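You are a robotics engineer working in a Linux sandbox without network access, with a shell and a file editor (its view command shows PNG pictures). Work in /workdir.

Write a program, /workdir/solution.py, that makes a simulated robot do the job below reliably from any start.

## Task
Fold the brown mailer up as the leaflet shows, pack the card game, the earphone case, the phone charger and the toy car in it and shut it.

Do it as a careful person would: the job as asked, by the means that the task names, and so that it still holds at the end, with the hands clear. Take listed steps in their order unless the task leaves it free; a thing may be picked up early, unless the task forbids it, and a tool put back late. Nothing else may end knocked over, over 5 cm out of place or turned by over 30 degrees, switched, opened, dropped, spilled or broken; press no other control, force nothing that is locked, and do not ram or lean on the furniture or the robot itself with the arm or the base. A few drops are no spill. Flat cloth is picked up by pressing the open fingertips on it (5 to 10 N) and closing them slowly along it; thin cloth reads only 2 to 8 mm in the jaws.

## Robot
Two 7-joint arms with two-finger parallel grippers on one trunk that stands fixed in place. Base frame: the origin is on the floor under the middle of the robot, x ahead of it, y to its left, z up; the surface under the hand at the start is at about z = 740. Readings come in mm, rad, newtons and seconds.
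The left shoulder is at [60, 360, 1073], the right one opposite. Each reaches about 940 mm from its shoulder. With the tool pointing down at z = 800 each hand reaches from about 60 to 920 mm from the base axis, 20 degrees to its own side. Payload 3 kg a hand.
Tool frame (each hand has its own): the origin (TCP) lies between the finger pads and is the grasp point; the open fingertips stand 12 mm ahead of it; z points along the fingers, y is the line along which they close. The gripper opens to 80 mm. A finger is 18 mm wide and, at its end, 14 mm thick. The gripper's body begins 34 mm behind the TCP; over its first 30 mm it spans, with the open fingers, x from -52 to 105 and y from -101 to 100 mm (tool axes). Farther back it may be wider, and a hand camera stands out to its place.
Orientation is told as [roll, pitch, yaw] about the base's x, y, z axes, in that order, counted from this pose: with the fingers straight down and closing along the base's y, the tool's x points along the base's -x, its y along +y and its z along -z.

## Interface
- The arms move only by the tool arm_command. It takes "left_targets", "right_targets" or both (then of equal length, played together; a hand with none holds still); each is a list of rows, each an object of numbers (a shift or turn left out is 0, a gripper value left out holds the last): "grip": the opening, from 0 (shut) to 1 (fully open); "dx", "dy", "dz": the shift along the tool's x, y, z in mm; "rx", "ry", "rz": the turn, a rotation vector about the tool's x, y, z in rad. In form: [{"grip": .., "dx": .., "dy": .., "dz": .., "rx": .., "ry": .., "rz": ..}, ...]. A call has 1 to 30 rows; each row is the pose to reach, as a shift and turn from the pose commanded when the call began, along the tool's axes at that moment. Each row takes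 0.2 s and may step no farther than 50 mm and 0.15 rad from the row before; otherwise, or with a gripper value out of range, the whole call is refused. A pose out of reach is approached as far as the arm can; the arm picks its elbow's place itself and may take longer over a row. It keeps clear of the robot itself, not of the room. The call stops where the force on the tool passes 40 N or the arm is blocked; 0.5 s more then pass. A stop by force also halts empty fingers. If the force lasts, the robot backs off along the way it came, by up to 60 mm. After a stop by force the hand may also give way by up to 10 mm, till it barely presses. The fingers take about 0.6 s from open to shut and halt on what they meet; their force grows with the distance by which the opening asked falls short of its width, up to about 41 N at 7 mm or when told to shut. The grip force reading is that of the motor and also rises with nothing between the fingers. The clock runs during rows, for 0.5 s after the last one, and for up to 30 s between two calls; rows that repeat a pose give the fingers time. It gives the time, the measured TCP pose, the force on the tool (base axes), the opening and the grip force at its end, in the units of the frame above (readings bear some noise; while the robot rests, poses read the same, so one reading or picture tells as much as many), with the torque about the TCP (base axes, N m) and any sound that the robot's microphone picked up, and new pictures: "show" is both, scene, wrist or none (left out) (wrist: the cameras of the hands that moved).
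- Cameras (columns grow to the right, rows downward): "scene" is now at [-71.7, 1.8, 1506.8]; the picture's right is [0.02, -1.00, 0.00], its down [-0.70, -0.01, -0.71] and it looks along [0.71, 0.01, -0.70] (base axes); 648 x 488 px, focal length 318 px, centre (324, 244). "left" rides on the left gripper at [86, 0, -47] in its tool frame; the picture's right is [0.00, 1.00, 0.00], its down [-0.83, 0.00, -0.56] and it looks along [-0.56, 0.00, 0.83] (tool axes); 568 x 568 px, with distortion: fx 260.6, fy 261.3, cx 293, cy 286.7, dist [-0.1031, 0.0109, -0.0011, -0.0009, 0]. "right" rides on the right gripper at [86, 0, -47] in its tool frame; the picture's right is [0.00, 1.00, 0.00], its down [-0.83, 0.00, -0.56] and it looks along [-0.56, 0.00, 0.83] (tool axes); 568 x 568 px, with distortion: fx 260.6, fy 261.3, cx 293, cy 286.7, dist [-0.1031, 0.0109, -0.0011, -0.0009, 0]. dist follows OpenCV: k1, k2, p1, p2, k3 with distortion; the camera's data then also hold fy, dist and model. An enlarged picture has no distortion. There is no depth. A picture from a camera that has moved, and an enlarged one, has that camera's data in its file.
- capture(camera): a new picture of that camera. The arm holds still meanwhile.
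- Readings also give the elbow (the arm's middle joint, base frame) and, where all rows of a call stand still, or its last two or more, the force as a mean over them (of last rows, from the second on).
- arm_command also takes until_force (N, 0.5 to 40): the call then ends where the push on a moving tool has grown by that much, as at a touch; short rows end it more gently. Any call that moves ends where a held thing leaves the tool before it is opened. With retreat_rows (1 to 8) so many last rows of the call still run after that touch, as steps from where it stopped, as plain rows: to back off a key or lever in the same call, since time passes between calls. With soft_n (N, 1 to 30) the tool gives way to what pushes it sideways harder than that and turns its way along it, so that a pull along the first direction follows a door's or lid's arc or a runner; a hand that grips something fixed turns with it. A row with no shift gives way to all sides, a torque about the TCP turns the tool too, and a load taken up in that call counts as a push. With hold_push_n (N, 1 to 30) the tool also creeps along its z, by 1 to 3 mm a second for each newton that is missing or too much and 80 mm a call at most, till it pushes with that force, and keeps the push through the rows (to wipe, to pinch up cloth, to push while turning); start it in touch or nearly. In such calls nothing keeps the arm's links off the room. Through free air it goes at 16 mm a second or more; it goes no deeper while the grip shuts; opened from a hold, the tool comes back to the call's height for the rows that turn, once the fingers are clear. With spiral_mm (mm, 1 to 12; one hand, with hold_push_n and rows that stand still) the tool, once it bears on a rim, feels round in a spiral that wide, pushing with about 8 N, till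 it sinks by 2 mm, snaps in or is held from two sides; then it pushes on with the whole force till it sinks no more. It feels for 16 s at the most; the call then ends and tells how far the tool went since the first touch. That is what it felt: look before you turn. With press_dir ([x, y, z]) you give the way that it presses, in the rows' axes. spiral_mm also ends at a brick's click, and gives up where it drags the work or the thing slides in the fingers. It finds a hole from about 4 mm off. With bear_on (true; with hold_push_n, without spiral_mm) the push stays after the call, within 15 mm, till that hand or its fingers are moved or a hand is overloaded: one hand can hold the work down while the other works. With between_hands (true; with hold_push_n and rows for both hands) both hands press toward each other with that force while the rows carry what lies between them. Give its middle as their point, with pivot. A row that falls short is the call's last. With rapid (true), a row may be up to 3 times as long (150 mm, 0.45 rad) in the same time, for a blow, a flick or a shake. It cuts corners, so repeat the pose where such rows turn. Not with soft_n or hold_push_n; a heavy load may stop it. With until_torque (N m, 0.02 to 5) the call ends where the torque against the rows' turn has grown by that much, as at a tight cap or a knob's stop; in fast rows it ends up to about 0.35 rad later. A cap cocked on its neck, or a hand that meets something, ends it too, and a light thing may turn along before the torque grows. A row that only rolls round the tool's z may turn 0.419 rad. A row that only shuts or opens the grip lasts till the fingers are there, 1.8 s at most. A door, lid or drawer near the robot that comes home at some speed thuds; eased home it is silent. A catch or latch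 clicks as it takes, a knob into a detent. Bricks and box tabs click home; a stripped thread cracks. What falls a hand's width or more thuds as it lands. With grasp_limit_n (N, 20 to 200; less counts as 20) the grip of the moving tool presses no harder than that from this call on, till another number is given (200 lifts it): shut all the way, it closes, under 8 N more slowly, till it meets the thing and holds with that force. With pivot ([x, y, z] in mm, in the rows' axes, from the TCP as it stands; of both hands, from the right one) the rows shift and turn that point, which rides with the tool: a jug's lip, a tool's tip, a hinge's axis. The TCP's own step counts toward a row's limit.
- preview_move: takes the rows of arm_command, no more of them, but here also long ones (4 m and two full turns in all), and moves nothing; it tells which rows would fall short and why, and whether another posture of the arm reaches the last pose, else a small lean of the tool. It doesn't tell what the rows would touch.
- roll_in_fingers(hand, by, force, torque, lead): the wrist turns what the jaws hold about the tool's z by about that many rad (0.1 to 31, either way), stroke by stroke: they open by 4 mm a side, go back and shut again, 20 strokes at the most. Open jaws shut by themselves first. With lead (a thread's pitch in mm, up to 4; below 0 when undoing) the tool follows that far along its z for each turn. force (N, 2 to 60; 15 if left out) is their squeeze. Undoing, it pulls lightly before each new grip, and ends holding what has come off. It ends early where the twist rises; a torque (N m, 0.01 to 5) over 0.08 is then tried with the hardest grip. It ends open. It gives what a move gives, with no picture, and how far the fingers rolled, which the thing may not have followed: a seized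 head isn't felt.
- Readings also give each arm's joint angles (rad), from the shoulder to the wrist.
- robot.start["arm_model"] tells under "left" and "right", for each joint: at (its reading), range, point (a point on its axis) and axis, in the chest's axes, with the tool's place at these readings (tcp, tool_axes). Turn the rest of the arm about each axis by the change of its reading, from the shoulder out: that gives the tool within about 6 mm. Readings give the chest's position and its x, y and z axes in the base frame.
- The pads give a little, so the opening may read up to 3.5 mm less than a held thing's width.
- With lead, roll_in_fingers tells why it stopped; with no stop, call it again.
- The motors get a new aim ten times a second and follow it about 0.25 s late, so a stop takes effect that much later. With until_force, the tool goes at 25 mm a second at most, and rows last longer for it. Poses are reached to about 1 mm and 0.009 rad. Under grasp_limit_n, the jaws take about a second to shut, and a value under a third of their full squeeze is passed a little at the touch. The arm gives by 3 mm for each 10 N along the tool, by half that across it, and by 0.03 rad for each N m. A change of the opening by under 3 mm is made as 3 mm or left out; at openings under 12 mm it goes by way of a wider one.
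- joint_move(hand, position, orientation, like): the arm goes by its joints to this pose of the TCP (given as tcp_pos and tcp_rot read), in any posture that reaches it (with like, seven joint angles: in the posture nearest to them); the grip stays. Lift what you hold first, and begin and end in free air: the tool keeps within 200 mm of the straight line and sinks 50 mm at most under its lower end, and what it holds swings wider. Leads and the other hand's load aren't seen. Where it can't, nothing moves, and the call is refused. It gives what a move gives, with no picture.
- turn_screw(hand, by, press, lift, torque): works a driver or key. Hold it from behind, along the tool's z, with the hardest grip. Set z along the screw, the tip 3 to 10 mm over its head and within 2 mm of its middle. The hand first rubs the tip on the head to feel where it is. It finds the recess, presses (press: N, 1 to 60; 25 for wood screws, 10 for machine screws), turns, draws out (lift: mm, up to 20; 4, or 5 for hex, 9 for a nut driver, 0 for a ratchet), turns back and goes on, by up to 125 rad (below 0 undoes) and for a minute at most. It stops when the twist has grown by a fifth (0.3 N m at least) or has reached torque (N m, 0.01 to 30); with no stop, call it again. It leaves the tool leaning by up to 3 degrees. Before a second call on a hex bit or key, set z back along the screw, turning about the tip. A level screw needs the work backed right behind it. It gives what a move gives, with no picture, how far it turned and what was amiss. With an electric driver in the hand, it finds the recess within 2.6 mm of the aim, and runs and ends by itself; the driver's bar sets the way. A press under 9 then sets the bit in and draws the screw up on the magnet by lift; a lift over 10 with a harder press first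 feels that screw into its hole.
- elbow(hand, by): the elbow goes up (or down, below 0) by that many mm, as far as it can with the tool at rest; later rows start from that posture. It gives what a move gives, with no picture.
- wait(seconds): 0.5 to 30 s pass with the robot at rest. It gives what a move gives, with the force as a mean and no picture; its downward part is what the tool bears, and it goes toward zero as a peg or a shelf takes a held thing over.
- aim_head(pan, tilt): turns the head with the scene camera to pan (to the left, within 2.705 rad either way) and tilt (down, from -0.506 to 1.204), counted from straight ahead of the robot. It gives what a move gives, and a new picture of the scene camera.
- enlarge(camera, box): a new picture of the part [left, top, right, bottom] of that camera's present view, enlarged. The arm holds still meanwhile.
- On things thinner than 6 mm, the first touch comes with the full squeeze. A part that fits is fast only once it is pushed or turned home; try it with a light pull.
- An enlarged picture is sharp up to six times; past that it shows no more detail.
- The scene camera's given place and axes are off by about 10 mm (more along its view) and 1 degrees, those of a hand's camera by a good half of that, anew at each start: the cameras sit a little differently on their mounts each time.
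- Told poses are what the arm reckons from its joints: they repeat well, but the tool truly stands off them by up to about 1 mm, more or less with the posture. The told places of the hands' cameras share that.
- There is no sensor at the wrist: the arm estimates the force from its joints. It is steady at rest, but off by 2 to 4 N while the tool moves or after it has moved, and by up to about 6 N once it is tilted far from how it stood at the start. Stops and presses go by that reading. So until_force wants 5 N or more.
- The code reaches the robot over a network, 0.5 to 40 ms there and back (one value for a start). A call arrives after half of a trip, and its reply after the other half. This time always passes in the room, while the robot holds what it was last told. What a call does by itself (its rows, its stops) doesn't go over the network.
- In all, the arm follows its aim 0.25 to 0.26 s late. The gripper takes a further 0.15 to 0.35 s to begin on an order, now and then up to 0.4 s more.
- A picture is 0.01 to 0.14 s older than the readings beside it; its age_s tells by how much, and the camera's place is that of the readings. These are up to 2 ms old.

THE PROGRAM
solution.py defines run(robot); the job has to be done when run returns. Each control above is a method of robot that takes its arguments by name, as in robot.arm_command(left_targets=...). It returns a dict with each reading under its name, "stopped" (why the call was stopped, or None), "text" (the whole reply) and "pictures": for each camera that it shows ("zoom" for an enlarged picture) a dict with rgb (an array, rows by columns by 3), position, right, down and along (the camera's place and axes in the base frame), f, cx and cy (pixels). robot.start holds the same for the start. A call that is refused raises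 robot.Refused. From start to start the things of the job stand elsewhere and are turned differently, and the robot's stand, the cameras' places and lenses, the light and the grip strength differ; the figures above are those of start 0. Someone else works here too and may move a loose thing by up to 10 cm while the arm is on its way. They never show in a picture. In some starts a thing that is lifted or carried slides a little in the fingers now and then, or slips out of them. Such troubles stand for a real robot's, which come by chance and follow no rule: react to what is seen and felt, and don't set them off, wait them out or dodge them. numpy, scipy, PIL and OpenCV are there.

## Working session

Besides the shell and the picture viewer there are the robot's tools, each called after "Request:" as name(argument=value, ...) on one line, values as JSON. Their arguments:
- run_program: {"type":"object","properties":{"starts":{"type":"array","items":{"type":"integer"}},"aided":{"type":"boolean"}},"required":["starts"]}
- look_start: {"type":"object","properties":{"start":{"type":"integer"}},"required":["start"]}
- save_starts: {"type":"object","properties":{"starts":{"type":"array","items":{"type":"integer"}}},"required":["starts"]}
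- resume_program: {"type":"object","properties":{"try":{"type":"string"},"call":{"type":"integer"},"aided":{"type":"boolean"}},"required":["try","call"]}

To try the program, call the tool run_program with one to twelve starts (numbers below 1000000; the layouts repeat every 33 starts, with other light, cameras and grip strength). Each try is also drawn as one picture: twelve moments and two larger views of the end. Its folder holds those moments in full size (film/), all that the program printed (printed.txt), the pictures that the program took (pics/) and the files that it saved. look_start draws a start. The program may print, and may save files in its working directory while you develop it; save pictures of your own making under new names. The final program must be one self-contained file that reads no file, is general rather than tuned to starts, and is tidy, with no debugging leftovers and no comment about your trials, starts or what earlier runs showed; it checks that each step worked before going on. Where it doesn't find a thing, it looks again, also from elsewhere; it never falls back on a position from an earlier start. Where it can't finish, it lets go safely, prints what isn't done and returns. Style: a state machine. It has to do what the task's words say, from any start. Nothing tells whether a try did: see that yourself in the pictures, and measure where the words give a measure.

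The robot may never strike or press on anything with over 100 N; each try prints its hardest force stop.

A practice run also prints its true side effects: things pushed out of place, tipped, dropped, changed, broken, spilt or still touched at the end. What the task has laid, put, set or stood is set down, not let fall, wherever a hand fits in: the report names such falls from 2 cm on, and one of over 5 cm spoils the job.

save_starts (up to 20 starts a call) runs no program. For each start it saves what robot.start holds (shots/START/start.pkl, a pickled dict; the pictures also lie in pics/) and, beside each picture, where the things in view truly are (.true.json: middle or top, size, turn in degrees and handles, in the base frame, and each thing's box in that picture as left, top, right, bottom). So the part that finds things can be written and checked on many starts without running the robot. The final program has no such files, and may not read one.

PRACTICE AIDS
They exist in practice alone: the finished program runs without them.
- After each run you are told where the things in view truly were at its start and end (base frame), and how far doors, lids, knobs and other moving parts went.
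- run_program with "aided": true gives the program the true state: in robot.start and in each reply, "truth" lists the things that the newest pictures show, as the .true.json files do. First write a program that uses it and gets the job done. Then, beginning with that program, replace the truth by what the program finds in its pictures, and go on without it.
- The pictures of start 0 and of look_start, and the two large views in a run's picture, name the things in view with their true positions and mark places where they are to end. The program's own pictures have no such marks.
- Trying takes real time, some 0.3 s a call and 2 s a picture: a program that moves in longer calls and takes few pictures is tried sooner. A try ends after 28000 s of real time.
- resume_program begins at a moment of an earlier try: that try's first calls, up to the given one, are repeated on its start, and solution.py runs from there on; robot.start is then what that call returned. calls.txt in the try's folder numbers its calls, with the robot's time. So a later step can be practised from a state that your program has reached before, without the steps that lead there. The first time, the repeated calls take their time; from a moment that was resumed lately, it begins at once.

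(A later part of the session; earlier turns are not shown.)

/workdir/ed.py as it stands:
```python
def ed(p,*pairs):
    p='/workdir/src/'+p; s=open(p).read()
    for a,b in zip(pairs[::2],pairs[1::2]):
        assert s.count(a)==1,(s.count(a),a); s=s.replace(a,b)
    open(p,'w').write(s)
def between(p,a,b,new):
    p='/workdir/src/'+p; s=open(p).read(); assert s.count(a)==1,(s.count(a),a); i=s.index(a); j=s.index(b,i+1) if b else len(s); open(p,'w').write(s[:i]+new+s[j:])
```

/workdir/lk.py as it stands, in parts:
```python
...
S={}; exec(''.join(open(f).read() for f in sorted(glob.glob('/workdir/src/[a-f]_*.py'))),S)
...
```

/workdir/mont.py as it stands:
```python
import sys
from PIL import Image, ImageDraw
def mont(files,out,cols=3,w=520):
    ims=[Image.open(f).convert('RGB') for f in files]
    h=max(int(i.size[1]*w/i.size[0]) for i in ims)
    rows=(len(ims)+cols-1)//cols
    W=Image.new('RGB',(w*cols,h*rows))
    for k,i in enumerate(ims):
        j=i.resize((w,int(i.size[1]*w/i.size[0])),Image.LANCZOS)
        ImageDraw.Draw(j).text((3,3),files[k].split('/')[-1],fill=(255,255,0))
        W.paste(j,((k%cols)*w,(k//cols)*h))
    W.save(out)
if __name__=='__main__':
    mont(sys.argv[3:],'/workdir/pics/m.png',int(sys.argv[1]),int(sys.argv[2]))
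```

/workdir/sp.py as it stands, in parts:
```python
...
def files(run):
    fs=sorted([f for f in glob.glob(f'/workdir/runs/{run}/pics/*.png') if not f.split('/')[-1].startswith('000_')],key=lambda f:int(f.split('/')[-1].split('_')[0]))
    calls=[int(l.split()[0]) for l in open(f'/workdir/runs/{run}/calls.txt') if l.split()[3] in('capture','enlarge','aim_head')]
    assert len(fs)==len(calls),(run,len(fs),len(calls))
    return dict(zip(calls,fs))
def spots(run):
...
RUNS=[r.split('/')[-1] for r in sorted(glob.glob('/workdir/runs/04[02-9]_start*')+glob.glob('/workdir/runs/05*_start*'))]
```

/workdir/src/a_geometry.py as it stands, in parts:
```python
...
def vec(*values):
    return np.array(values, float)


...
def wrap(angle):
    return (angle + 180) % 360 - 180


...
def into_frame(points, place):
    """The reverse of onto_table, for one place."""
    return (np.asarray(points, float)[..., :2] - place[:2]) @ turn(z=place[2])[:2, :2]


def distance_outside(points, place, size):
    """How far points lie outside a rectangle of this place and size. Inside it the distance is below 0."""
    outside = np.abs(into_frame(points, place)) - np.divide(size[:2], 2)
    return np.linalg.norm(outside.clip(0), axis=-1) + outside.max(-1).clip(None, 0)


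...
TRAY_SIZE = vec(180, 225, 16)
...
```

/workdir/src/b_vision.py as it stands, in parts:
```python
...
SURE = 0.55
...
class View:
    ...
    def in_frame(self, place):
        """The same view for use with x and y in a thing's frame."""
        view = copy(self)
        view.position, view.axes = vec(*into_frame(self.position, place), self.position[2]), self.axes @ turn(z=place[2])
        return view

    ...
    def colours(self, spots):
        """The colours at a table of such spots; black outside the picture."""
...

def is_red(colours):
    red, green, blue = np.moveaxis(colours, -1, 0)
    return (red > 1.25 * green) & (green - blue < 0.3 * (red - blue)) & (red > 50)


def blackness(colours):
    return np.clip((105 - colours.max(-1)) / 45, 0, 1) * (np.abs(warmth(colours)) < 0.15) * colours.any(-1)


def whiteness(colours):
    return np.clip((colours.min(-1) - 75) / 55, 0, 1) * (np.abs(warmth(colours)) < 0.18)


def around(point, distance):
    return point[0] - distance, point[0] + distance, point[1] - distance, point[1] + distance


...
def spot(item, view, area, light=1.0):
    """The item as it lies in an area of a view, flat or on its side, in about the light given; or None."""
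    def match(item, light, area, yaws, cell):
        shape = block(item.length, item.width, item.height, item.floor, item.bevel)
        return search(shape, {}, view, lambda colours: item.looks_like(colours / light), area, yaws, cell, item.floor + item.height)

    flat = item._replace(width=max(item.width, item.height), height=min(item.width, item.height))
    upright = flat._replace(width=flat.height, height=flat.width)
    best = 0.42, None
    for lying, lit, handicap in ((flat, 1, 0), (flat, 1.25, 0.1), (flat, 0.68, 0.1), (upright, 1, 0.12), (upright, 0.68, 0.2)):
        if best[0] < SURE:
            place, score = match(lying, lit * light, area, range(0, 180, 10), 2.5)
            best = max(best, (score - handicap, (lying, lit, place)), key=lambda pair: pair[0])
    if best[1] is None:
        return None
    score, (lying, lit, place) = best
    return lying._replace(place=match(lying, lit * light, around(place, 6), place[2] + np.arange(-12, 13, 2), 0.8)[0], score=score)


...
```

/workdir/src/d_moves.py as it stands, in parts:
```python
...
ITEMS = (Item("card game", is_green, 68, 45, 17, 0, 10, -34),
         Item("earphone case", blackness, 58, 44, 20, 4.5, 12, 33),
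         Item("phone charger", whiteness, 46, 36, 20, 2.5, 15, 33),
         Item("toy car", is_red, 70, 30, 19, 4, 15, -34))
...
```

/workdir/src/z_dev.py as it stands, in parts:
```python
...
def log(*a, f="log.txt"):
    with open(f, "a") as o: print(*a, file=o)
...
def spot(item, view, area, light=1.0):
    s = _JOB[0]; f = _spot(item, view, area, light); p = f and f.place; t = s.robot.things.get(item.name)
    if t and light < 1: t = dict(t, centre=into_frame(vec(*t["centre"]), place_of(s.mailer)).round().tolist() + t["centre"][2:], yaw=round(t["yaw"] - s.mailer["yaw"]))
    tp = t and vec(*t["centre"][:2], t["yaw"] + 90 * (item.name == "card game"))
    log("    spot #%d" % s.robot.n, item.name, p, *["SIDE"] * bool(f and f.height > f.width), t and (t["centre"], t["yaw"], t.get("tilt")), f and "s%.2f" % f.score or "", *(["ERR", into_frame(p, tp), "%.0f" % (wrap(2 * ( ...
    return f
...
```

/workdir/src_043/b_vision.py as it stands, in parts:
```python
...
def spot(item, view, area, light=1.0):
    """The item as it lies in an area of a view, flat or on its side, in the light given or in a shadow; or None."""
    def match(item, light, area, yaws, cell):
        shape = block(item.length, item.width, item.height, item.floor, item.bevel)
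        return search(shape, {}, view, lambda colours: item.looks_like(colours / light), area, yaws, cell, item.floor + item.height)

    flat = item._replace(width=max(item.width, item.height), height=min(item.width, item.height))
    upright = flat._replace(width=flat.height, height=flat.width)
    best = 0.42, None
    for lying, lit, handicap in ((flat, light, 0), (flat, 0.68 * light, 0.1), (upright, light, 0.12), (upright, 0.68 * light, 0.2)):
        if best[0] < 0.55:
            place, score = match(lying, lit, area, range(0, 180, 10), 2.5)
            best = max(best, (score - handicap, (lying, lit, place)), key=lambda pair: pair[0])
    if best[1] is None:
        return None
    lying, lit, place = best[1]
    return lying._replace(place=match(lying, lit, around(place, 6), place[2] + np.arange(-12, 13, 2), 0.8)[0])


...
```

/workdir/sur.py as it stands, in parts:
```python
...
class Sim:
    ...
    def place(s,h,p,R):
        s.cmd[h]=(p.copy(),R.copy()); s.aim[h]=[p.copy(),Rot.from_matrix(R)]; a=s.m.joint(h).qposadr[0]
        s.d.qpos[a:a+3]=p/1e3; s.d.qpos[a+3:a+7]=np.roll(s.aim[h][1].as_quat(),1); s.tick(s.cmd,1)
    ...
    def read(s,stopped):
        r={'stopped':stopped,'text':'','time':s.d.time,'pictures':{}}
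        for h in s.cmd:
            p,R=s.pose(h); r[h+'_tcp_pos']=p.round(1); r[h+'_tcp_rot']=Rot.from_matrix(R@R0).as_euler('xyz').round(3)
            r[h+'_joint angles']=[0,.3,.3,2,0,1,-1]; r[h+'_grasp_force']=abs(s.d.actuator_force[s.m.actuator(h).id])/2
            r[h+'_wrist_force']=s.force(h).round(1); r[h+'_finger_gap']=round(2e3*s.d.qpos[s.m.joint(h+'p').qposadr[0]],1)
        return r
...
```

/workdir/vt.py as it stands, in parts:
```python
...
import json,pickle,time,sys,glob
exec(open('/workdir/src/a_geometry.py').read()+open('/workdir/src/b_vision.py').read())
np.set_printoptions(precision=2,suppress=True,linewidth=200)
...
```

```bash
cd /workdir; nproc; cat > s6.py <<'E'
"""replay all spots with the present code; prints those that differ from truth"""
from sp import *
import sys,multiprocessing as mp,pickle
globals().update({k:S[k] for k in ('ITEMS','spot','around','vec','into_frame','wrap','SURE','distance_outside','TRAY_SIZE')})
np.set_printoptions(precision=1,suppress=True,linewidth=200)
def one(run):
    out=[]
    try: L=list(spots(run))
    except Exception as e: return out
    for s in L:
        it=[i for i in ITEMS if i.name==s['name']][0]; t=s['truth']
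        if not t: continue
        v=s['view'](); tp=vec(*t[0][:2],t[1]+90*(it.name=='card game'))
        if s['inbox']:
            kind='box'; it=it._replace(floor=3+20*(it.name in('toy car','phone charger'))); f=spot(it,v.in_frame(s['box']),(-74,74,-30,30),0.6); there=abs(tp[0])<90 and abs(tp[1])<56
        elif v.position[2]>741+230:
            kind='high'; mid=v.position[:2]+(56,0); a=around(mid,140); f=spot(it,v,a); there=(np.abs(tp[:2]-mid)<135).all()
        else:
            kind='hover'; c=s['found'] if s['found'] is not None else tp; it=it._replace(floor=5*(distance_outside(tp,s['tray'],TRAY_SIZE)<0)); f=spot(it,v,around(c,70)); there=np.linalg.norm(v.position[:2]-tp[:2])<130
        e=f and into_frame(f.place,tp)
        out.append((run,s['n'],it.name,kind,bool(there),t[2] or 0,f and f.score,f and f.height>f.width,e,f and wrap(2*(f.place[2]-tp[2]))/2))
    return out
if __name__=='__main__':
    R=[x for o in mp.Pool().map(one,[r for r in RUNS if r[:3] in('042','043','045') or int(r[:3])>48],1) for x in o]
    pickle.dump(R,open(sys.argv[1],'wb')); bad=0
    for r in R:
        run,n,name,kind,there,tilt,sc,side,e,dy=r; lim=(18 if 'phone' in name else 7)+6*(kind=='box')
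        wrong=sc is not None and (abs(e[0])>lim or abs(e[1])>7+6*(kind=='box') or abs(dy)>15)
        if (there and sc is None) or wrong or (sc is not None and kind!='box' and side!=(60<tilt<120)):
            bad+=1; print(run[:3],run[9:],n,name[:4],kind,'there'*there,tilt,sc and '%.2f'%sc,'SIDE'*bool(side),e,dy and round(dy))
    print(len(R),bad)
    for nm in [i.name for i in ITEMS]:
        for k in('high','hover','box'):
            X=[r for r in R if r[2]==nm and r[3]==k and r[4] and r[6] and abs(r[8][1])<13 and abs(r[8][0])<25]
            print(nm[:4],k,len(X),'score',np.percentile([r[6] for r in X],(0,10,50))*100,'ey',np.percentile([abs(r[8][1]) for r in X],(50,95,100)),'yaw',np.percentile([abs(r[9]) for r in X],(50,95,100)))
E
time OMP_NUM_THREADS=1 python s6.py /tmp/old.pkl
```

```text
2
042 6 173 phon box there 0 0.64  [-6.4  3.3] -90
042 7 114 earp high  0 0.60  [418.7 -60. ] 71
042 7 114 toy  high  0 0.66  [574.6 156.6] 66
042 7 114 phon high  0 0.48 SIDE [490.9 170.3] 74
042 7 116 earp high  0 0.55 SIDE [ 278.1 -287.6] 67
042 7 116 toy  high  0 0.57  [368.6 -99.2] 44
042 7 116 phon high  0 0.48  [ 349.4 -259.1] -22
042 7 136 earp high  0 0.60  [419.3 -61.5] 73
042 7 136 toy  high  0 0.65  [578.4 158.5] 66
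042 7 136 phon high  0 0.48 SIDE [344.9 258.6] -62
042 7 138 earp high  0 0.58 SIDE [ 284.9 -295. ] 67
042 7 138 toy  high  0 0.57  [ 367.3 -100.3] 62
042 7 138 phon high  0 0.47  [ 354.4 -262.7] -22
042 7 144 earp high  0 0.60  [417.6 -65.6] 69
042 7 144 toy  high  0 0.65  [575.4 155.6] 66
042 7 144 phon high  0 0.44 SIDE [491.5 170.5] 74
042 7 146 earp high  0 0.58 SIDE [ 280.4 -301.9] 75
042 7 146 toy  high  0 0.57  [ 371.6 -103.2] 46
042 7 146 phon high  0 0.47  [ 352.6 -261.9] -22
042 7 152 earp high  0 0.59  [420.2 -60.7] 73
042 7 152 toy  high  0 0.65  [577.6 156.5] 66
042 7 152 phon high  0 0.48 SIDE [345.9 257.8] -62
042 7 154 earp high  0 0.56  [ 107.4 -249.6] -25
042 7 154 toy  high  0 0.57  [ 371.9 -104.2] 46
042 7 154 phon high  0 0.48  [ 354.7 -263.3] -22
042 7 160 earp high  0 0.58  [420.7 -60.9] 73
042 7 160 toy  high  0 0.65  [575.9 154.7] 66
042 7 160 phon high  0 0.47 SIDE [493.1 169.7] 70
042 7 162 earp high  0 0.58 SIDE [ 284.2 -293.9] 67
042 7 162 toy  high  0 0.55  [ 372.2 -103.9] 46
042 7 162 phon high  0 0.51  [ 316.9 -304.9] -20
042 7 168 earp high  0 0.58  [417.1 -67.9] 73
042 7 168 toy  high  0 0.65  [577.7 157.9] 66
042 7 168 phon high  0 0.44 SIDE [345.7 259.1] -58
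042 7 170 earp high  0 0.59 SIDE [ 284.6 -293.9] 67
042 7 170 toy  high  0 0.56  [366.8 -99.8] 62
042 7 170 phon high  0 0.49  [ 355.4 -263. ] -22
042 7 187 earp high  0 0.58  [419.5 -62.8] 73
042 7 187 toy  high  0 0.65  [577.2 157.1] 66
042 7 187 phon high  0 0.49 SIDE [344.6 258.5] -62
042 7 189 earp high  0 0.58 SIDE [ 285.4 -294.1] 63
042 7 189 toy  high  0 0.60  [ 368.1 -100.4] 58
042 7 189 phon high  0 0.53  [ 356.9 -263.2] -22
042 7 195 earp high  0 0.57  [419.8 -59.9] 73
042 7 195 toy  high  0 0.65  [578.2 158.7] 66
042 7 195 phon high  0 0.49 SIDE [492.2 168.8] 74
042 7 197 earp high  0 0.59  [ 107.2 -249.1] -25
042 7 197 toy  high  0 0.57  [ 371.7 -103.7] 46
042 7 197 phon high  0 0.42  [ 352.1 -262. ] -22
042 7 203 earp high  0 0.58  [420.1 -61.6] 71
042 7 203 toy  high  0 0.65  [578.5 158.6] 66
042 7 203 phon high  0 0.47 SIDE [344.9 258.8] -62
042 7 205 earp high  0 0.59 SIDE [ 285.1 -294.7] 67
042 7 205 toy  high  0 0.56  [ 372.2 -104.4] 46
042 7 205 phon high  0 0.48  [ 355.1 -263.4] -22
042 7 211 earp high  0 0.57  [419.9 -61.3] 73
042 7 211 toy  high  0 0.65  [574.4 152.3] 66
042 7 211 phon high  0 0.45 SIDE [344.7 259.3] -58
042 7 213 earp high  0 0.58 SIDE [ 279.9 -296.9] 81
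042 7 213 toy  high  0 0.58  [ 370.5 -103.3] 46
042 7 213 phon high  0 0.52  [ 315.1 -304.7] -20
042 7 219 earp high  0 0.59  [419.6 -61.3] 73
042 7 219 toy  high  0 0.65  [573.8 150.4] 66
042 7 219 phon high  0 0.48 SIDE [344.1 258.5] -62
042 7 221 earp high  0 0.56  [ 107.5 -249.3] -25
042 7 221 toy  high  0 0.58  [ 366.9 -100.2] 62
042 7 221 phon high  0 0.44  [ 354.8 -263. ] -22
042 7 227 earp high  0 0.58  [420. -62.] 69
042 7 227 toy  high  0 0.65  [578.9 160.3] 66
042 7 227 phon high  0 0.43 SIDE [345.3 259.5] -58
042 7 229 earp high  0 0.58 SIDE [ 284.8 -294.2] 67
042 7 229 toy  high  0 0.57  [ 370.8 -103. ] 44
042 7 229 phon high  0 0.52  [ 316.1 -304.7] -20
042 7 246 earp high  0 0.60  [420.6 -62.5] 69
042 7 246 toy  high  0 0.66  [576.9 156.6] 66
042 7 246 phon high  0 0.46 SIDE [345.2 257.6] -62
042 7 248 earp high  0 0.56  [ 107.1 -249.5] -25
042 7 248 toy  high  0 0.58  [ 367.1 -100.8] 62
042 7 248 phon high  0 0.43  [ 353.6 -263. ] -22
042 7 254 earp high  0 0.60  [420.7 -61. ] 73
042 7 254 toy  high  0 0.65  [579.3 159.2] 66
042 7 254 phon high  0 0.47 SIDE [346.  258.5] -62
042 7 256 earp high  0 0.55  [ 107.4 -249.3] -25
042 7 256 toy  high  0 0.59  [ 370.1 -103.5] 46
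042 7 256 phon high  0 0.51  [ 352.  -262.9] -22
042 7 262 earp high  0 0.59  [420.7 -63.5] 69
042 7 262 toy  high  0 0.65  [578.9 159.7] 66
042 7 262 phon high  0 0.47 SIDE [345.7 257.1] -62
042 7 264 earp high  0 0.58 SIDE [ 284.3 -295.9] 67
042 7 264 toy  high  0 0.57  [ 366.5 -101. ] 62
042 7 264 phon high  0 0.46  [ 354.7 -263.9] -22
042 7 270 earp high  0 0.59  [421.4 -60.9] 71
042 7 270 toy  high  0 0.63  [573.2 155.1] 58
042 7 270 phon high  0 0.50 SIDE [345.3 257.3] -62
042 7 272 earp high  0 0.58 SIDE [ 284.9 -295.6] 67
042 7 272 toy  high  0 0.54  [ 366.7 -101.5] 62
042 7 272 phon high  0 0.48  [ 355.7 -264.6] -22
042 7 278 earp high  0 0.60  [417.8 -69. ] 73
042 7 278 toy  high  0 0.65  [578.5 158.4] 66
042 7 278 phon high  0 0.44 SIDE [345.7 258.3] -58
042 7 280 earp high  0 0.57 SIDE [ 284.7 -294.3] 67
042 7 280 toy  high  0 0.59  [ 370.6 -103. ] 46
042 7 280 phon high  0 0.51  [ 315.9 -304.7] -20
042 7 286 earp high  0 0.59  [418.2 -68.6] 73
042 7 286 toy  high  0 0.66  [579.1 158.9] 66
042 7 286 phon high  0 0.43 SIDE [346.6 257.8] -58
042 7 288 earp high  0 0.57 SIDE [ 284.3 -296.3] 69
042 7 288 toy  high  0 0.57  [ 370.8 -103.4] 46
042 7 288 phon high  0 0.52  [ 316.3 -305.1] -20
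042 7 305 earp high  0 0.59  [418.6 -65.9] 73
042 7 305 toy  high  0 0.65  [575.8 154.4] 66
042 7 305 phon high  0 0.49 SIDE [492.5 170.2] 78
042 7 307 earp high  0 0.60 SIDE [ 284.3 -295.2] 67
042 7 307 toy  high  0 0.59  [ 370.4 -103.1] 46
042 7 307 phon high  0 0.53  [ 356.1 -263.8] -22
042 7 313 earp high  0 0.58  [419.6 -61.6] 71
042 7 313 toy  high  0 0.65  [577.9 158.8] 66
042 7 313 phon high  0 0.45 SIDE [492.2 169.6] 78
042 7 315 earp high  0 0.56  [ 106.9 -249.8] -25
042 7 315 toy  high  0 0.56  [ 368.  -101.9] 56
042 7 315 phon high  0 0.49  [ 353.4 -263.2] -22
042 7 321 earp high  0 0.59  [416.7 -69. ] 73
042 7 321 toy  high  0 0.65  [576.9 155.2] 66
042 7 321 phon high  0 0.46 SIDE [343.9 258.6] -62
042 7 323 earp high  0 0.57 SIDE [ 287.4 -289. ] 57
042 7 323 toy  high  0 0.56  [ 370.5 -103.5] 46
042 7 323 phon high  0 0.52  [ 316.7 -305.5] -20
042 7 329 earp high  0 0.58  [417.3 -70.7] 69
042 7 329 toy  high  0 0.67  [577.3 156.3] 62
042 7 331 earp high  0 0.58 SIDE [ 284.4 -295.2] 67
042 7 331 toy  high  0 0.56  [ 366.7 -100.4] 62
042 7 331 phon high  0 0.47  [ 354.7 -263.3] -22
042 7 337 earp high  0 0.58  [419.9 -61.8] 73
042 7 337 toy  high  0 0.65  [578.4 158.6] 66
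042 7 337 phon high  0 0.48 SIDE [344.4 258.1] -62
042 7 339 earp high  0 0.57 SIDE [ 285.2 -294.7] 67
042 7 339 toy  high  0 0.54  [ 371.6 -104. ] 46
042 7 339 phon high  0 0.53  [ 316.4 -305.1] -20
042 7 345 earp high  0 0.59  [421.  -60.3] 73
042 7 345 toy  high  0 0.65  [577.7 157.4] 66
042 7 345 phon high  0 0.47 SIDE [492.5 170.7] 76
042 7 347 earp high  0 0.58 SIDE [ 284.  -295.7] 67
042 7 347 toy  high  0 0.57  [ 371.5 -104.6] 46
042 7 347 phon high  0 0.48  [ 355.2 -264.1] -22
042 7 364 earp high  0 0.59  [416.9 -63.9] 73
042 7 364 toy  high  0 0.65  [573.7 151.3] 66
042 7 364 phon high  0 0.45  [490.2 172.3] 60
042 7 368 earp high  0 0.58  [417.6 -66.5] 71
042 7 368 toy  high  0 0.65  [579.5 160.5] 62
042 7 370 earp high  0 0.56  [ 107. -249.] -25
042 7 370 toy  high  0 0.65  [ 367.  -100.2] 62
042 7 370 phon high  0 0.44  [ 327.2 -252.9] -20
042 7 376 earp high  0 0.58  [416.4 -68.6] 69
042 7 376 toy  high  0 0.66  [579.4 160.6] 62
042 7 378 earp high  0 0.60 SIDE [ 284.1 -294.9] 67
042 7 378 toy  high  0 0.53  [ 371.1 -103.2] 44
042 7 378 phon high  0 0.54  [ 356.  -263.4] -22
042 7 384 earp high  0 0.58  [418.7 -60.4] 73
042 7 384 toy  high  0 0.64  [576.3 156.1] 66
042 7 384 phon high  0 0.46 SIDE [344.6 258.8] -62
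042 7 386 earp high  0 0.57  [ 107.6 -249. ] -25
042 7 386 toy  high  0 0.62  [ 371.  -103.8] 46
042 7 392 earp high  0 0.57  [419.5 -60.2] 73
042 7 392 toy  high  0 0.65  [578.5 157.9] 66
042 7 392 phon high  0 0.47 SIDE [346.4 256.8] -62
042 7 394 earp high  0 0.57 SIDE [ 281.8 -295.9] 75
042 7 394 toy  high  0 0.56  [ 372.3 -104.5] 46
042 7 394 phon high  0 0.48  [ 356.  -263.8] -22
042 7 400 earp high  0 0.58  [420.3 -59.7] 73
042 7 400 toy  high  0 0.64  [575.9 154.7] 66
042 7 400 phon high  0 0.47 SIDE [492.9 168.8] 74
043 17 171 earp high  0 0.58 SIDE [-283.3 -386.4] -17
043 40 179 toy  hover  0 0.68  [7.6 0.4] -4
043 42 165 earp box there 0 None  None None
043 42 178 earp box there 0 None  None None
043 42 182 earp high  0 0.53 SIDE [205.  159.3] -89
043 42 182 phon high  0 0.46  [ 366.2 -178.5] -71
043 42 192 earp high  0 0.54 SIDE [204.9 158.9] 87
043 42 202 earp high  0 0.53 SIDE [133.7 231.9] -79
043 42 202 phon high  0 0.45  [ 352.9 -139.1] -69
043 42 217 earp box there 0 None  None None
043 42 221 earp high there 0 0.59  [193.8 180.5] -81
043 42 236 earp box there 0 None  None None
043 42 240 earp high there 0 0.59  [188. 214.] -79
043 42 255 earp box there 0 None  None None
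043 42 259 earp high there 0 0.60  [187.8 213.4] -79
045 36 265 phon hover  90 0.52  [-283.4 -264.4] 55
045 36 275 phon hover  90 0.52  [-282.3 -266.2] 55
045 36 285 phon hover  90 0.52  [-283.1 -265.4] 55
045 36 295 phon hover  90 0.53  [-284.1 -264.1] 55
045 36 318 phon hover  90 0.52  [-282.5 -266. ] 55
045 36 328 phon hover  90 0.51  [-283.3 -265.5] 55
045 36 338 phon hover  90 0.54  [-412.6 -144.6] 55
045 36 348 phon hover  90 0.50  [-285.4 -264.1] 55
045 36 375 phon hover  90 0.50  [-276.1 -270.2] 55
045 36 385 phon hover  90 0.51  [-282.1 -266.6] 55
045 36 395 phon hover  90 0.51  [-282.4 -265.8] 55
045 36 405 phon hover  90 0.51  [-283.4 -265.4] 55
045 36 432 phon hover  90 0.49  [-279.6 -267.6] 55
045 36 442 phon hover  90 0.50  [-280.9 -266.8] 55
045 36 452 phon hover  90 0.51  [-281.  -266.4] 55
045 36 470 phon hover  90 0.50  [-281.7 -266.5] 55
045 37 244 earp high there 0 0.58  [9.9 7.9] 2
045 37 246 earp hover there 0 0.57  [15.5  0.4] -90
045 40 219 earp high  0 0.52  [-9.5 12.6] -87
045 40 225 earp high  0 0.51  [-6.4 13.2] -87
045 40 227 phon high  0 0.42  [468.9 -35.9] 24
045 40 311 toy  high there 90 None  None None
045 40 317 toy  high there 90 None  None None
045 40 319 toy  high there 90 0.69  [-0.3 -2.8] 1
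045 40 321 toy  hover there 90 None  None None
045 40 323 toy  high there 90 None  None None
045 40 325 toy  high there 90 0.65  [-0.7 -3.2] -1
045 40 327 toy  hover there 90 None  None None
045 40 329 toy  high there 90 None  None None
045 40 331 toy  high there 90 0.70  [-0.1 -2.8] 1
045 40 333 toy  hover there 90 None  None None
045 40 335 toy  high there 90 None  None None
045 40 337 toy  high there 90 0.66  [-0.4 -3.2] -1
045 40 339 toy  hover there 90 None  None None
045 40 341 toy  high there 90 None  None None
045 40 343 toy  high there 90 0.61  [-0.7 -3.2] -1
045 40 345 toy  hover there 90 None  None None
045 40 347 toy  high there 90 None  None None
045 40 349 toy  high there 90 0.68  [-0.1 -3.5] -1
045 40 351 toy  hover there 90 None  None None
045 40 353 toy  high there 90 None  None None
045 40 355 toy  high there 90 0.63  [-0.6 -3.5] -1
045 40 357 toy  hover there 90 None  None None
045 40 359 toy  high there 90 None  None None
045 40 361 toy  high there 90 0.65  [ 0.3 -4.2] -1
045 40 363 toy  hover there 90 None  None None
045 40 374 toy  high there 90 None  None None
045 40 380 toy  high there 90 None  None None
045 40 382 toy  high there 90 0.65  [-0.5 -3.5] -1
045 40 384 toy  hover there 90 None  None None
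045 40 386 toy  high there 90 None  None None
045 40 388 toy  high there 90 0.61  [-1.1 -3. ] 1
045 40 390 toy  hover there 90 None  None None
045 40 392 toy  high there 90 None  None None
045 40 394 toy  high there 90 0.61  [-0.3 -3.1] -1
045 40 396 toy  hover there 90 None  None None
045 40 398 toy  high there 90 None  None None
045 40 400 toy  high there 90 0.63  [-0.2 -3.6] -1
045 40 402 toy  hover there 90 None  None None
045 40 404 toy  high there 90 None  None None
045 40 406 toy  high there 90 0.56  [-0.7 -3. ] -1
045 40 408 toy  hover there 90 None  None None
045 40 410 toy  high there 90 None  None None
045 40 412 toy  high there 90 0.62  [-0.5 -3.1] -1
045 40 414 toy  hover there 90 None  None None
045 40 416 toy  high there 90 None  None None
045 40 418 toy  high there 90 0.64  [-0.7 -3.7] -1
045 40 420 toy  hover there 90 None  None None
045 40 422 toy  high there 90 None  None None
045 40 424 toy  high there 90 0.67  [-0.1 -3.2] -1
045 40 426 toy  hover there 90 None  None None
045 40 439 toy  high there 90 None  None None
045 40 445 toy  high there 90 None  None None
045 40 447 toy  high there 90 0.61  [-0.4 -3.3] -1
045 40 449 toy  hover there 90 None  None None
045 40 451 toy  high there 90 None  None None
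045 40 453 toy  high there 90 0.62  [-0.3 -3.3] -1
045 40 455 toy  hover there 90 None  None None
045 40 457 toy  high there 90 None  None None
045 40 459 toy  high there 90 0.70  [-0.2 -2.7] 1
045 40 461 toy  hover there 90 None  None None
045 40 463 toy  high there 90 None  None None
045 40 465 toy  high there 90 0.65  [ 0.2 -3.5] -1
045 40 467 toy  hover there 90 None  None None
045 40 469 toy  high there 90 None  None None
045 40 471 toy  high there 90 0.61  [-0.3 -2.9] 1
045 40 473 toy  hover there 90 None  None None
045 40 475 toy  high there 90 None  None None
045 40 477 toy  high there 90 0.58  [-0.2 -3.8] -1
045 40 479 toy  hover there 90 None  None None
045 40 481 toy  high there 90 None  None None
045 40 483 toy  high there 90 0.71  [-0.6 -2.9] -1
045 40 485 toy  hover there 90 None  None None
045 40 487 toy  high there 90 None  None None
045 40 489 toy  high there 90 0.63  [-0.3 -2.8] 1
045 40 491 toy  hover there 90 None  None None
045 40 502 toy  high there 90 None  None None
045 40 508 toy  high there 90 None  None None
045 40 510 toy  high there 90 0.62  [-0.4 -4. ] -1
045 40 512 toy  hover there 90 None  None None
045 40 514 toy  high there 90 None  None None
045 40 516 toy  high there 90 0.63  [-0.7 -3.2] 1
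045 40 518 toy  hover there 90 None  None None
045 40 520 toy  high there 90 None  None None
045 40 522 toy  high there 90 0.64  [ 0.2 -3.1] 1
045 40 524 toy  hover there 90 None  None None
045 40 526 toy  high there 90 None  None None
045 40 528 toy  high there 90 0.61  [-0.6 -2.9] -1
045 40 530 toy  hover there 90 None  None None
045 40 532 toy  high there 90 None  None None
045 40 534 toy  high there 90 0.67  [ 0.  -2.2] 1
045 40 536 toy  hover there 90 None  None None
045 40 538 toy  high there 90 None  None None
045 40 540 toy  high there 90 0.62  [ 0.1 -2.8] 1
045 40 542 toy  hover there 90 None  None None
045 40 544 toy  high there 90 None  None None
045 40 546 toy  high there 90 0.62  [-1.  -3.1] -1
045 40 548 toy  hover there 90 None  None None
045 40 550 toy  high there 90 None  None None
045 40 552 toy  high there 90 0.60  [-0.6 -2.5] 1
045 40 554 toy  hover there 90 None  None None
045 42 213 phon high  0 0.45  [ 351.8 -135.8] -71
045 42 221 earp high  0 0.44 SIDE [ 4.8 15.1] 76
045 42 223 phon high  0 0.46  [ 353.  -137.7] -71
045 42 235 earp box there 0 None  None None
045 42 307 toy  high there 90 None  None None
045 42 313 toy  high there 90 None  None None
045 42 315 toy  high there 90 0.68  [0.9 3.4] 4
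045 42 317 toy  hover there 90 None  None None
045 42 319 toy  high there 90 None  None None
045 42 321 toy  high there 90 0.71  [0.3 3.6] 4
045 42 323 toy  hover there 90 None  None None
045 42 325 toy  high there 90 None  None None
045 42 327 toy  high there 90 0.66  [0.8 3.2] 0.0
045 42 329 toy  hover there 90 None  None None
045 42 331 toy  high there 90 None  None None
045 42 333 toy  high there 90 0.71  [0.5 4.3] 0.0
045 42 335 toy  hover there 90 None  None None
045 42 337 toy  high there 90 None  None None
045 42 339 toy  high there 90 0.74  [0.3 2.5] 4
045 42 341 toy  hover there 90 None  None None
045 42 343 toy  high there 90 None  None None
045 42 345 toy  high there 90 0.75  [0.1 3.8] 0.0
045 42 347 toy  hover there 90 None  None None
045 42 349 toy  high there 90 None  None None
045 42 351 toy  high there 90 0.65  [1.3 3.3] 4
045 42 353 toy  hover there 90 None  None None
045 42 355 toy  high there 90 None  None None
045 42 357 toy  high there 90 0.73  [-0.1  3.8] 0.0
045 42 359 toy  hover there 90 None  None None
045 42 370 toy  high there 90 None  None None
045 42 376 toy  high there 90 None  None None
045 42 378 toy  high there 90 0.76  [-0.   3.6] 0.0
045 42 380 toy  hover there 90 None  None None
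045 42 382 toy  high there 90 None  None None
045 42 384 toy  high there 90 0.74  [0.5 4.7] 4
045 42 386 toy  hover there 90 None  None None
045 42 388 toy  high there 90 None  None None
045 42 390 toy  high there 90 0.70  [1.  3.8] 0.0
045 42 392 toy  hover there 90 None  None None
045 42 394 toy  high there 90 None  None None
045 42 396 toy  high there 90 0.75  [0.5 3.5] 0.0
045 42 398 toy  hover there 90 None  None None
045 42 400 toy  high there 90 None  None None
045 42 402 toy  high there 90 0.65  [2.2 3.7] 2
045 42 404 toy  hover there 90 None  None None
045 42 406 toy  high there 90 None  None None
045 42 408 toy  high there 90 0.65  [0.6 3.8] 0.0
045 42 410 toy  hover there 90 None  None None
045 42 412 toy  high there 90 None  None None
045 42 414 toy  high there 90 0.69  [1.3 3.9] 0.0
045 42 416 toy  hover there 90 None  None None
045 42 418 toy  high there 90 None  None None
045 42 420 toy  high there 90 0.70  [0.  3.8] 0.0
045 42 422 toy  hover there 90 None  None None
045 42 433 toy  high there 90 None  None None
045 42 439 toy  high there 90 None  None None
045 42 441 toy  high there 90 0.75  [0.6 3.6] 4
045 42 443 toy  hover there 90 None  None None
045 42 445 toy  high there 90 None  None None
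045 42 447 toy  high there 90 0.75  [0.  3.8] 4
045 42 449 toy  hover there 90 None  None None
045 42 451 toy  high there 90 None  None None
045 42 453 toy  high there 90 0.74  [0.4 3.4] 0.0
045 42 455 toy  hover there 90 None  None None
045 42 457 toy  high there 90 None  None None
045 42 459 toy  high there 90 0.72  [0.2 3.4] 4
045 42 461 toy  hover there 90 None  None None
045 42 463 toy  high there 90 None  None None
045 42 465 toy  high there 90 0.75  [-0.   3.6] 0.0
045 42 467 toy  hover there 90 None  None None
045 42 469 toy  high there 90 None  None None
045 42 471 toy  high there 90 0.71  [-0.2  3.4] 4
045 42 473 toy  hover there 90 None  None None
045 42 475 toy  high there 90 None  None None
045 42 477 toy  high there 90 0.70  [0.9 4.5] 6
045 42 479 toy  hover there 90 None  None None
045 42 481 toy  high there 90 None  None None
045 42 483 toy  high there 90 0.75  [-0.1  3.7] 4
045 42 485 toy  hover there 90 None  None None
045 42 496 toy  high there 90 None  None None
045 42 502 toy  high there 90 None  None None
045 42 504 toy  high there 90 0.78  [0.2 3.8] 0.0
045 42 506 toy  hover there 90 None  None None
045 42 508 toy  high there 90 None  None None
045 42 510 toy  high there 90 0.68  [1.8 4.5] 4
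045 42 512 toy  hover there 90 None  None None
045 42 514 toy  high there 90 None  None None
045 42 516 toy  high there 90 0.75  [-0.4  3.5] 0.0
045 42 518 toy  hover there 90 None  None None
045 42 520 toy  high there 90 None  None None
045 42 522 toy  high there 90 0.77  [0.1 4. ] 4
045 42 524 toy  hover there 90 None  None None
045 42 526 toy  high there 90 None  None None
045 42 528 toy  high there 90 0.75  [0.1 3.2] 4
045 42 530 toy  hover there 90 None  None None
045 42 532 toy  high there 90 None  None None
045 42 534 toy  high there 90 0.76  [0.1 3.8] 0.0
045 42 536 toy  hover there 90 None  None None
045 42 538 toy  high there 90 None  None None
045 42 540 toy  high there 90 0.75  [-0.6  4.4] 6
045 42 542 toy  hover there 90 None  None None
045 42 544 toy  high there 90 None  None None
045 42 546 toy  high there 90 0.63  [2.3 3.8] 2
045 42 548 toy  hover there 90 None  None None
1124 411
card high 59 score [58.4 66.9 69.6] ey [1.  2.9 3.9] yaw [1. 1. 2.]
card hover 41 score [53.3 64.1 66.1] ey [0.7 1.6 2.2] yaw [1. 2. 5.]
card box 27 score [50.  60.9 66.4] ey [0.4 1.6 2.1] yaw [1. 2. 2.]
earp high 53 score [58.2 71.7 80.5] ey [1.1 4.4 7.9] yaw [ 3.  9. 12.]
earp hover 40 score [55.3 56.9 75.9] ey [0.8 2.4 7. ] yaw [ 3.  7. 90.]
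earp box 24 score [55.6 66.  74.4] ey [0.3 1.5 1.7] yaw [4. 7. 8.]
phon high 82 score [57.1 67.7 86.5] ey [1.3 5.3 6.9] yaw [1. 5. 7.]
phon hover 33 score [53.7 61.5 71. ] ey [0.6 1.6 1.9] yaw [1. 3. 4.]
phon box 24 score [49.9 59.1 71.6] ey [0.6 1.1 3.3] yaw [ 0.   2.8 90. ]
toy  high 184 score [56.3 63.5 85.3] ey [1.1 4.  4.9] yaw [1. 4. 6.]
toy  hover 27 score [62.2 70.4 75.4] ey [0.5 2.  2.2] yaw [1. 3. 3.]
toy  box 22 score [61.  64.6 68.1] ey [0.4 1.7 2. ] yaw [0. 1. 4.]
real	0m45.331s
user	1m17.543s
sys	0m0.579s
```

```bash
cd /workdir; python - <<'E'
s=open('s6.py').read()
s=s.replace("for s in L:\n","for s in L:\n        if s['n']>{'045_start40':345,'045_start42':335,'045_start36':285,'043_start42':185}.get(run,999): break\n")
s=s.replace("if r[:3] in('042','043','045') or","if r!='042_start7' and r[:3] in('042','043','045') or")
s=s.replace("bad+=1; print(run[:3]","bad+=1; bad<45 and print(run[:3]")
s=s.replace("c=s['found'] if s['found'] is not None else tp;","c=s['found'] if s['found'] is not None else tp;")
open('s6.py','w').write(s)
from ed import *
ed('b_vision.py','''def is_red(colours):
    red, green, blue = np.moveaxis(colours, -1, 0)
    return (red > 1.25 * green) & (green - blue < 0.3 * (red - blue)) & (red > 50)
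''','''def is_red(colours):
    """Red, or as dark as a wheel or a window and next to red."""
    red, green, blue = np.moveaxis(colours, -1, 0)
    paint = (red > 1.25 * green) & (green - blue < 0.3 * (red - blue)) & (red > 50)
    return paint | (0 < colours.max(-1)) & (colours.max(-1) < 50) & (cv2.dilate(np.uint8(paint), np.ones((5, 5))) > 0)
''','''np.clip((colours.min(-1) - 75) / 55, 0, 1)''','''np.clip((colours.min(-1) - 100) / 25, 0, 1)''')
between('b_vision.py','''    best = 0.42, None
''','''    if best[1] is None:''','''    best = 0.42, None
    for lit, handicap in ((1, 0), (1.25, 0.08), (0.8, 0.04), (0.62, 0.1)):
        for lying in (flat, upright) * (best[0] < SURE):
            place, score = match(lying, lit * light, area, range(0, 180, 10), 2.5)
            best = max(best, (score - handicap - 0.05 * (lying is upright), (lying, lit, place)), key=lambda pair: pair[0])
''')
E
sed -n '/^def spot/,/^def silh/p' src/b_vision.py; OMP_NUM_THREADS=1 python s6.py /tmp/new.pkl
```

```text
def spot(item, view, area, light=1.0):
    """The item as it lies in an area of a view, flat or on its side, in about the light given; or None."""
    def match(item, light, area, yaws, cell):
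        shape = block(item.length, item.width, item.height, item.floor, item.bevel)
        return search(shape, {}, view, lambda colours: item.looks_like(colours / light), area, yaws, cell, item.floor + item.height)

    flat = item._replace(width=max(item.width, item.height), height=min(item.width, item.height))
    upright = flat._replace(width=flat.height, height=flat.width)
    best = 0.42, None
    for lit, handicap in ((1, 0), (1.25, 0.08), (0.8, 0.04), (0.62, 0.1)):
        for lying in (flat, upright) * (best[0] < SURE):
            place, score = match(lying, lit * light, area, range(0, 180, 10), 2.5)
            best = max(best, (score - handicap - 0.05 * (lying is upright), (lying, lit, place)), key=lambda pair: pair[0])
    if best[1] is None:
        return None
    score, (lying, lit, place) = best
    return lying._replace(place=match(lying, lit * light, around(place, 6), place[2] + np.arange(-12, 13, 2), 0.8)[0], score=score)


def silhouette(shape, state, view):
042 10 141 phon high there 0 0.76 SIDE [-8.2  1.2] 1
042 6 173 phon box there 0 0.58  [-8.9  5. ] -90
043 17 140 phon high there 0 0.75 SIDE [-9.6  0.2] 5
043 17 169 phon high there 0 0.71 SIDE [-10.5   0.3] -5
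043 17 171 earp high  0 0.65 SIDE [-283.3 -386.4] -17
043 17 173 phon high there 0 0.64 SIDE [-9.3 -0.1] -5
043 17 209 phon high there 0 0.75 SIDE [-10.1   0.4] -3
043 42 165 earp box there 0 None  None None
043 42 178 earp box there 0 None  None None
043 42 182 earp high  0 0.60 SIDE [205.  159.3] -89
043 42 182 phon high  0 0.54 SIDE [391.1 -40.6] 19
045 36 161 phon high there 0 0.74 SIDE [-8.4  0.7] -2
045 36 207 phon high there 0 0.74 SIDE [-7.4  0.1] 0.0
045 36 249 phon high  90 0.44 SIDE [-148.8  196.5] -34
045 36 261 phon high  90 0.43 SIDE [-230.4  144.3] -55
045 36 265 phon hover  90 0.63  [-284.  -263.9] 53
045 36 275 phon hover  90 0.62  [-282.9 -265.7] 55
045 36 281 phon high  90 0.47 SIDE [-230.2  144. ] -55
045 36 285 phon hover  90 0.61  [-283.8 -264.9] 55
045 37 244 earp high there 0 0.58  [9.9 7.9] 2
045 37 246 earp hover there 0 0.57  [15.5  0.4] -90
045 40 219 earp high  0 0.52  [-9.5 12.6] -87
045 40 225 earp high  0 0.51  [-6.4 13.2] -87
045 40 227 phon high  0 0.56  [468.6 -35.1] 24
045 40 319 toy  high there 90 0.86  [-0.3 -2.8] 1
045 40 325 toy  high there 90 0.86  [-0.6 -3.2] 1
045 40 331 toy  high there 90 0.77  [-0.1 -2.8] 1
045 40 337 toy  high there 90 0.85  [-0.4 -3.2] -1
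045 40 343 toy  high there 90 0.82  [ 0.2 -2.9] 1
045 42 205 earp high  0 0.47 SIDE [ 6.9 22.9] 78
045 42 211 earp high  0 0.47 SIDE [-8.1 26.4] 0.0
045 42 213 earp high there 0 0.59 SIDE [184.5  43.9] -86
045 42 213 phon high  0 0.60 SIDE [ 358.3 -131.8] -71
045 42 215 earp hover there 0 0.67 SIDE [15.8  7.6] -22
045 42 221 earp high  0 0.50 SIDE [ 4.8 15.1] 76
045 42 223 phon high  0 0.58  [ 352.4 -136.1] -71
045 42 225 earp hover there 0 0.62 SIDE [18.9  9.4] -24
045 42 235 earp box there 0 None  None None
045 42 315 toy  high there 90 0.83  [-0.9  4. ] 6
045 42 321 toy  high there 90 0.83  [-0.6  4.3] 6
045 42 327 toy  high there 90 0.82  [-1.   3.7] 4
045 42 333 toy  high there 90 0.85  [-0.3  4.2] 4
600 42
card high 59 score [58.4 66.9 69.6] ey [1.  2.9 3.9] yaw [1. 1. 2.]
card hover 40 score [53.3 63.8 66. ] ey [0.7 1.6 2.2] yaw [1. 2. 5.]
card box 26 score [50.  60.5 66.3] ey [0.4 1.6 2.1] yaw [1. 2. 2.]
earp high 52 score [58.3 72.  80.5] ey [1.2 4.4 7.9] yaw [ 3.5  9.  12. ]
earp hover 40 score [55.3 56.9 75.9] ey [0.9 7.  9.4] yaw [ 3.  22.1 90. ]
earp box 24 score [55.6 66.  74.4] ey [0.3 1.5 1.7] yaw [4. 7. 8.]
phon high 72 score [61.5 73.5 83.8] ey [1.2 4.  6.6] yaw [1. 7. 9.]
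phon hover 33 score [59.3 63.2 70.6] ey [0.6 1.6 2.2] yaw [1.  5.8 8. ]
phon box 24 score [48.  61.5 69.1] ey [0.6 1.5 5. ] yaw [ 1.   2.8 90. ]
toy  high 99 score [59.9 70.2 89.1] ey [0.9 4.  4.9] yaw [1.  2.1 6. ]
toy  hover 36 score [59.  64.2 79.5] ey [0.7 1.9 2.3] yaw [1. 3. 3.]
toy  box 22 score [78.5 85.9 89.2] ey [0.8 1.8 2. ] yaw [0. 2. 8.]
```

```bash
cd /workdir; python - <<'E'
from sp import *
import subprocess
fs=[]
for run,cs in (('045_start42',(205,213,215,225)),('045_start37',(244,246)),('045_start40',(219,)),('043_start17',(171,))):
    F=files(run); fs+=[F[c] for c in cs]
subprocess.run(['python','mont.py','4','400']+fs)
E
```

```text
(no output)
```

View /workdir/pics/m.png

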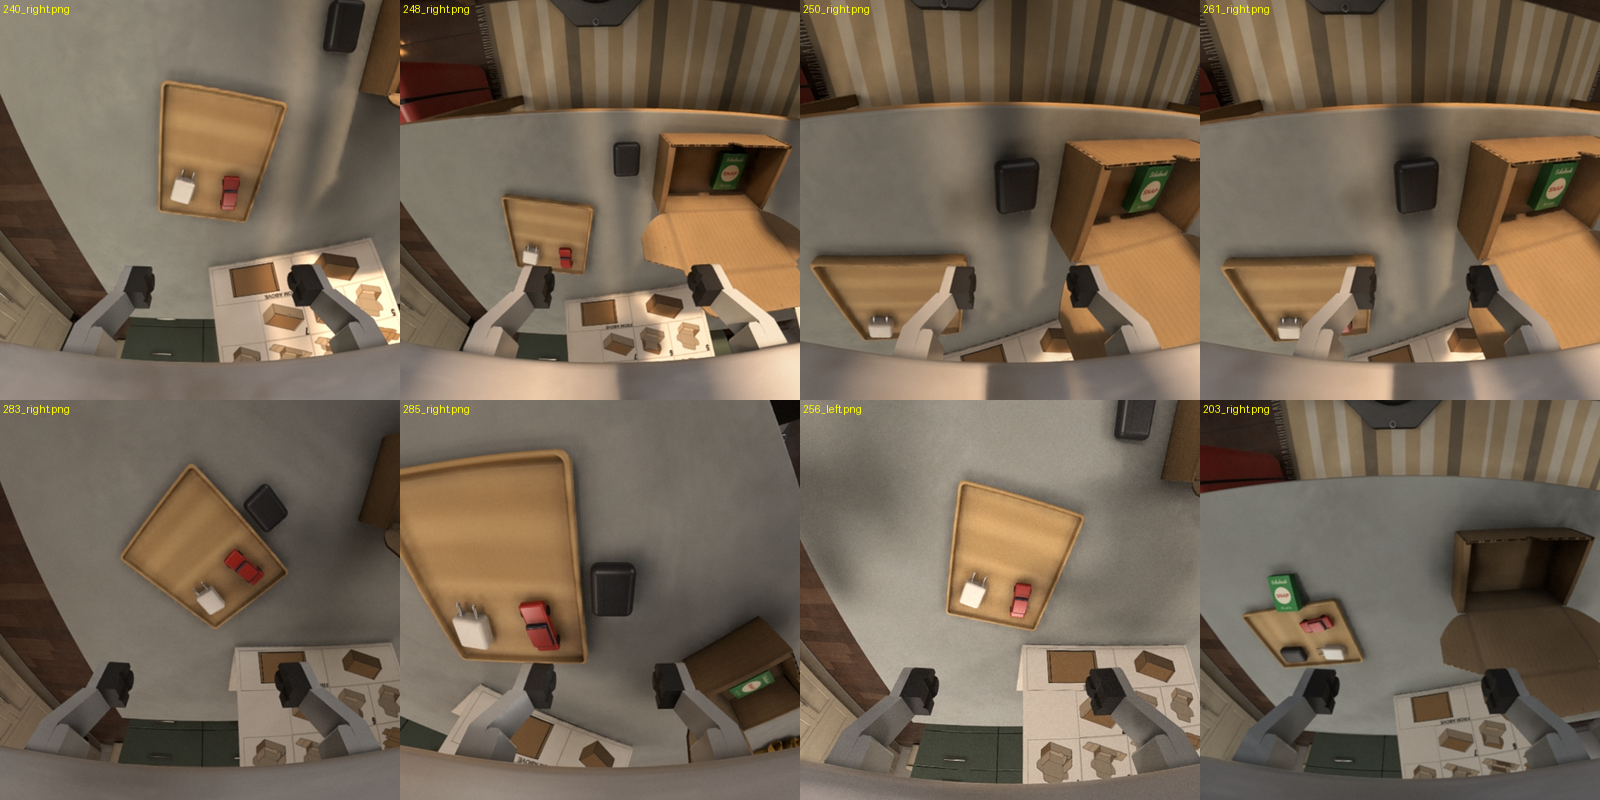

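```bash
cd /workdir; python - <<'E'
from ed import *
between('b_vision.py','''    best = 0.42, None
''','''    return lying._replace(place=match''','''    best = 0.42, None
    for lit in light * vec(1.25, 1, 0.8, 0.62, 0.48):
        for lying in (flat, upright):
            place, score = match(lying, lit, area, range(0, 180, 10), 2.5)
            score -= 0.05 * (lying is upright) + 0.15 * abs(np.log(lit / light))
            best = max(best, (score, (lying, lit, place)), key=lambda pair: pair[0])
    if best[1] is None:
        return None
    score, (lying, lit, place) = best
''')
ed('b_vision.py','place=match(lying, lit * light, around','place=match(lying, lit, around','np.clip((105 - colours.max(-1)) / 45, 0, 1)','np.clip((95 - colours.max(-1)) / 25, 0, 1)')
E
time OMP_NUM_THREADS=1 python s6.py /tmp/new.pkl | grep -v "high there.*SIDE \[ *-[0-9.]* *-\?[01]\.\|toy  high there 90"
```

```text
043 17 171 earp high  0 0.67 SIDE [-284.8 -386.2] 7
043 17 171 phon high  0 0.43  [ -48.7 -401.7] -89
043 18 178 earp box  0 0.43  [-417.5   79.8] 59
043 42 165 earp box there 0 None  None None
043 42 178 earp box there 0 None  None None
043 42 180 earp high  0 0.51 SIDE [-209.   176.6] -21
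043 42 182 earp high  0 0.60 SIDE [205.  160.1] -89
043 42 182 phon high  0 0.55 SIDE [391.1 -40.6] 19
043 42 184 earp high  0 0.50 SIDE [-210.4  177.4] -21
045 36 249 phon high  90 0.46 SIDE [-145.   205.1] -34
045 36 261 phon high  90 0.46 SIDE [-230.4  144.3] -55
045 36 265 phon hover  90 0.66  [-284.  -263.9] 53
045 36 271 phon high  90 0.43 SIDE [-231.6  144.6] -57
045 36 275 phon hover  90 0.65  [-282.9 -265.7] 55
045 36 281 phon high  90 0.47 SIDE [-230.2  144. ] -55
045 36 285 phon hover  90 0.64  [-283.8 -264.9] 55
045 40 219 earp high  0 0.51  [-9.5 12.6] -87
045 40 225 earp high  0 0.53 SIDE [-12.2  15.2] -41
045 40 227 phon high  0 0.59  [468.6 -35.1] 24
045 42 205 earp high  0 0.52 SIDE [-8.  25.9] 0.0
045 42 211 earp high  0 0.52 SIDE [-8.1 26.4] 0.0
045 42 213 phon high  0 0.60 SIDE [ 358.3 -131.8] -71
045 42 215 earp hover there 0 0.74 SIDE [15.8  7.6] -18
045 42 221 earp high  0 0.56 SIDE [ 4.8 15.1] 76
045 42 223 phon high  0 0.58  [ 352.4 -136.1] -71
045 42 225 earp hover there 0 0.74 SIDE [16.5  7.1] -20
045 42 235 earp box there 0 None  None None
600 36
card high 59 score [58.4 66.9 69.6] ey [1.  2.9 3.9] yaw [1. 1. 2.]
card hover 40 score [53.3 63.8 66. ] ey [0.7 1.6 2.2] yaw [1. 2. 5.]
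card box 26 score [50.  60.5 66.3] ey [0.4 1.6 2.1] yaw [1. 2. 2.]
earp high 53 score [71.9 79.1 81.1] ey [1.1 3.5 4.9] yaw [ 3.  9. 11.]
earp hover 40 score [66.7 74.1 76.7] ey [0.8 6.4 7.6] yaw [ 2.5  8.5 20. ]
earp box 24 score [55.6 66.1 74.4] ey [0.3 1.5 1.7] yaw [4. 7. 8.]
phon high 72 score [69.6 78.9 86.2] ey [1.7 4.1 4.5] yaw [1. 3. 4.]
phon hover 33 score [62.1 70.5 75.5] ey [0.5 1.7 1.9] yaw [1. 2. 2.]
phon box 24 score [65.6 67.7 72.6] ey [0.6 1.  1.5] yaw [0. 2. 3.]
toy  high 99 score [66.1 72.8 89.1] ey [0.9 4.  4.9] yaw [1. 3. 6.]
toy  hover 36 score [64.4 67.9 79.5] ey [0.6 1.8 2.1] yaw [1. 3. 3.]
toy  box 22 score [78.5 86.9 89.5] ey [0.6 1.8 2. ] yaw [0. 2. 8.]
real	0m53.372s
user	1m40.927s
sys	0m0.355s
```

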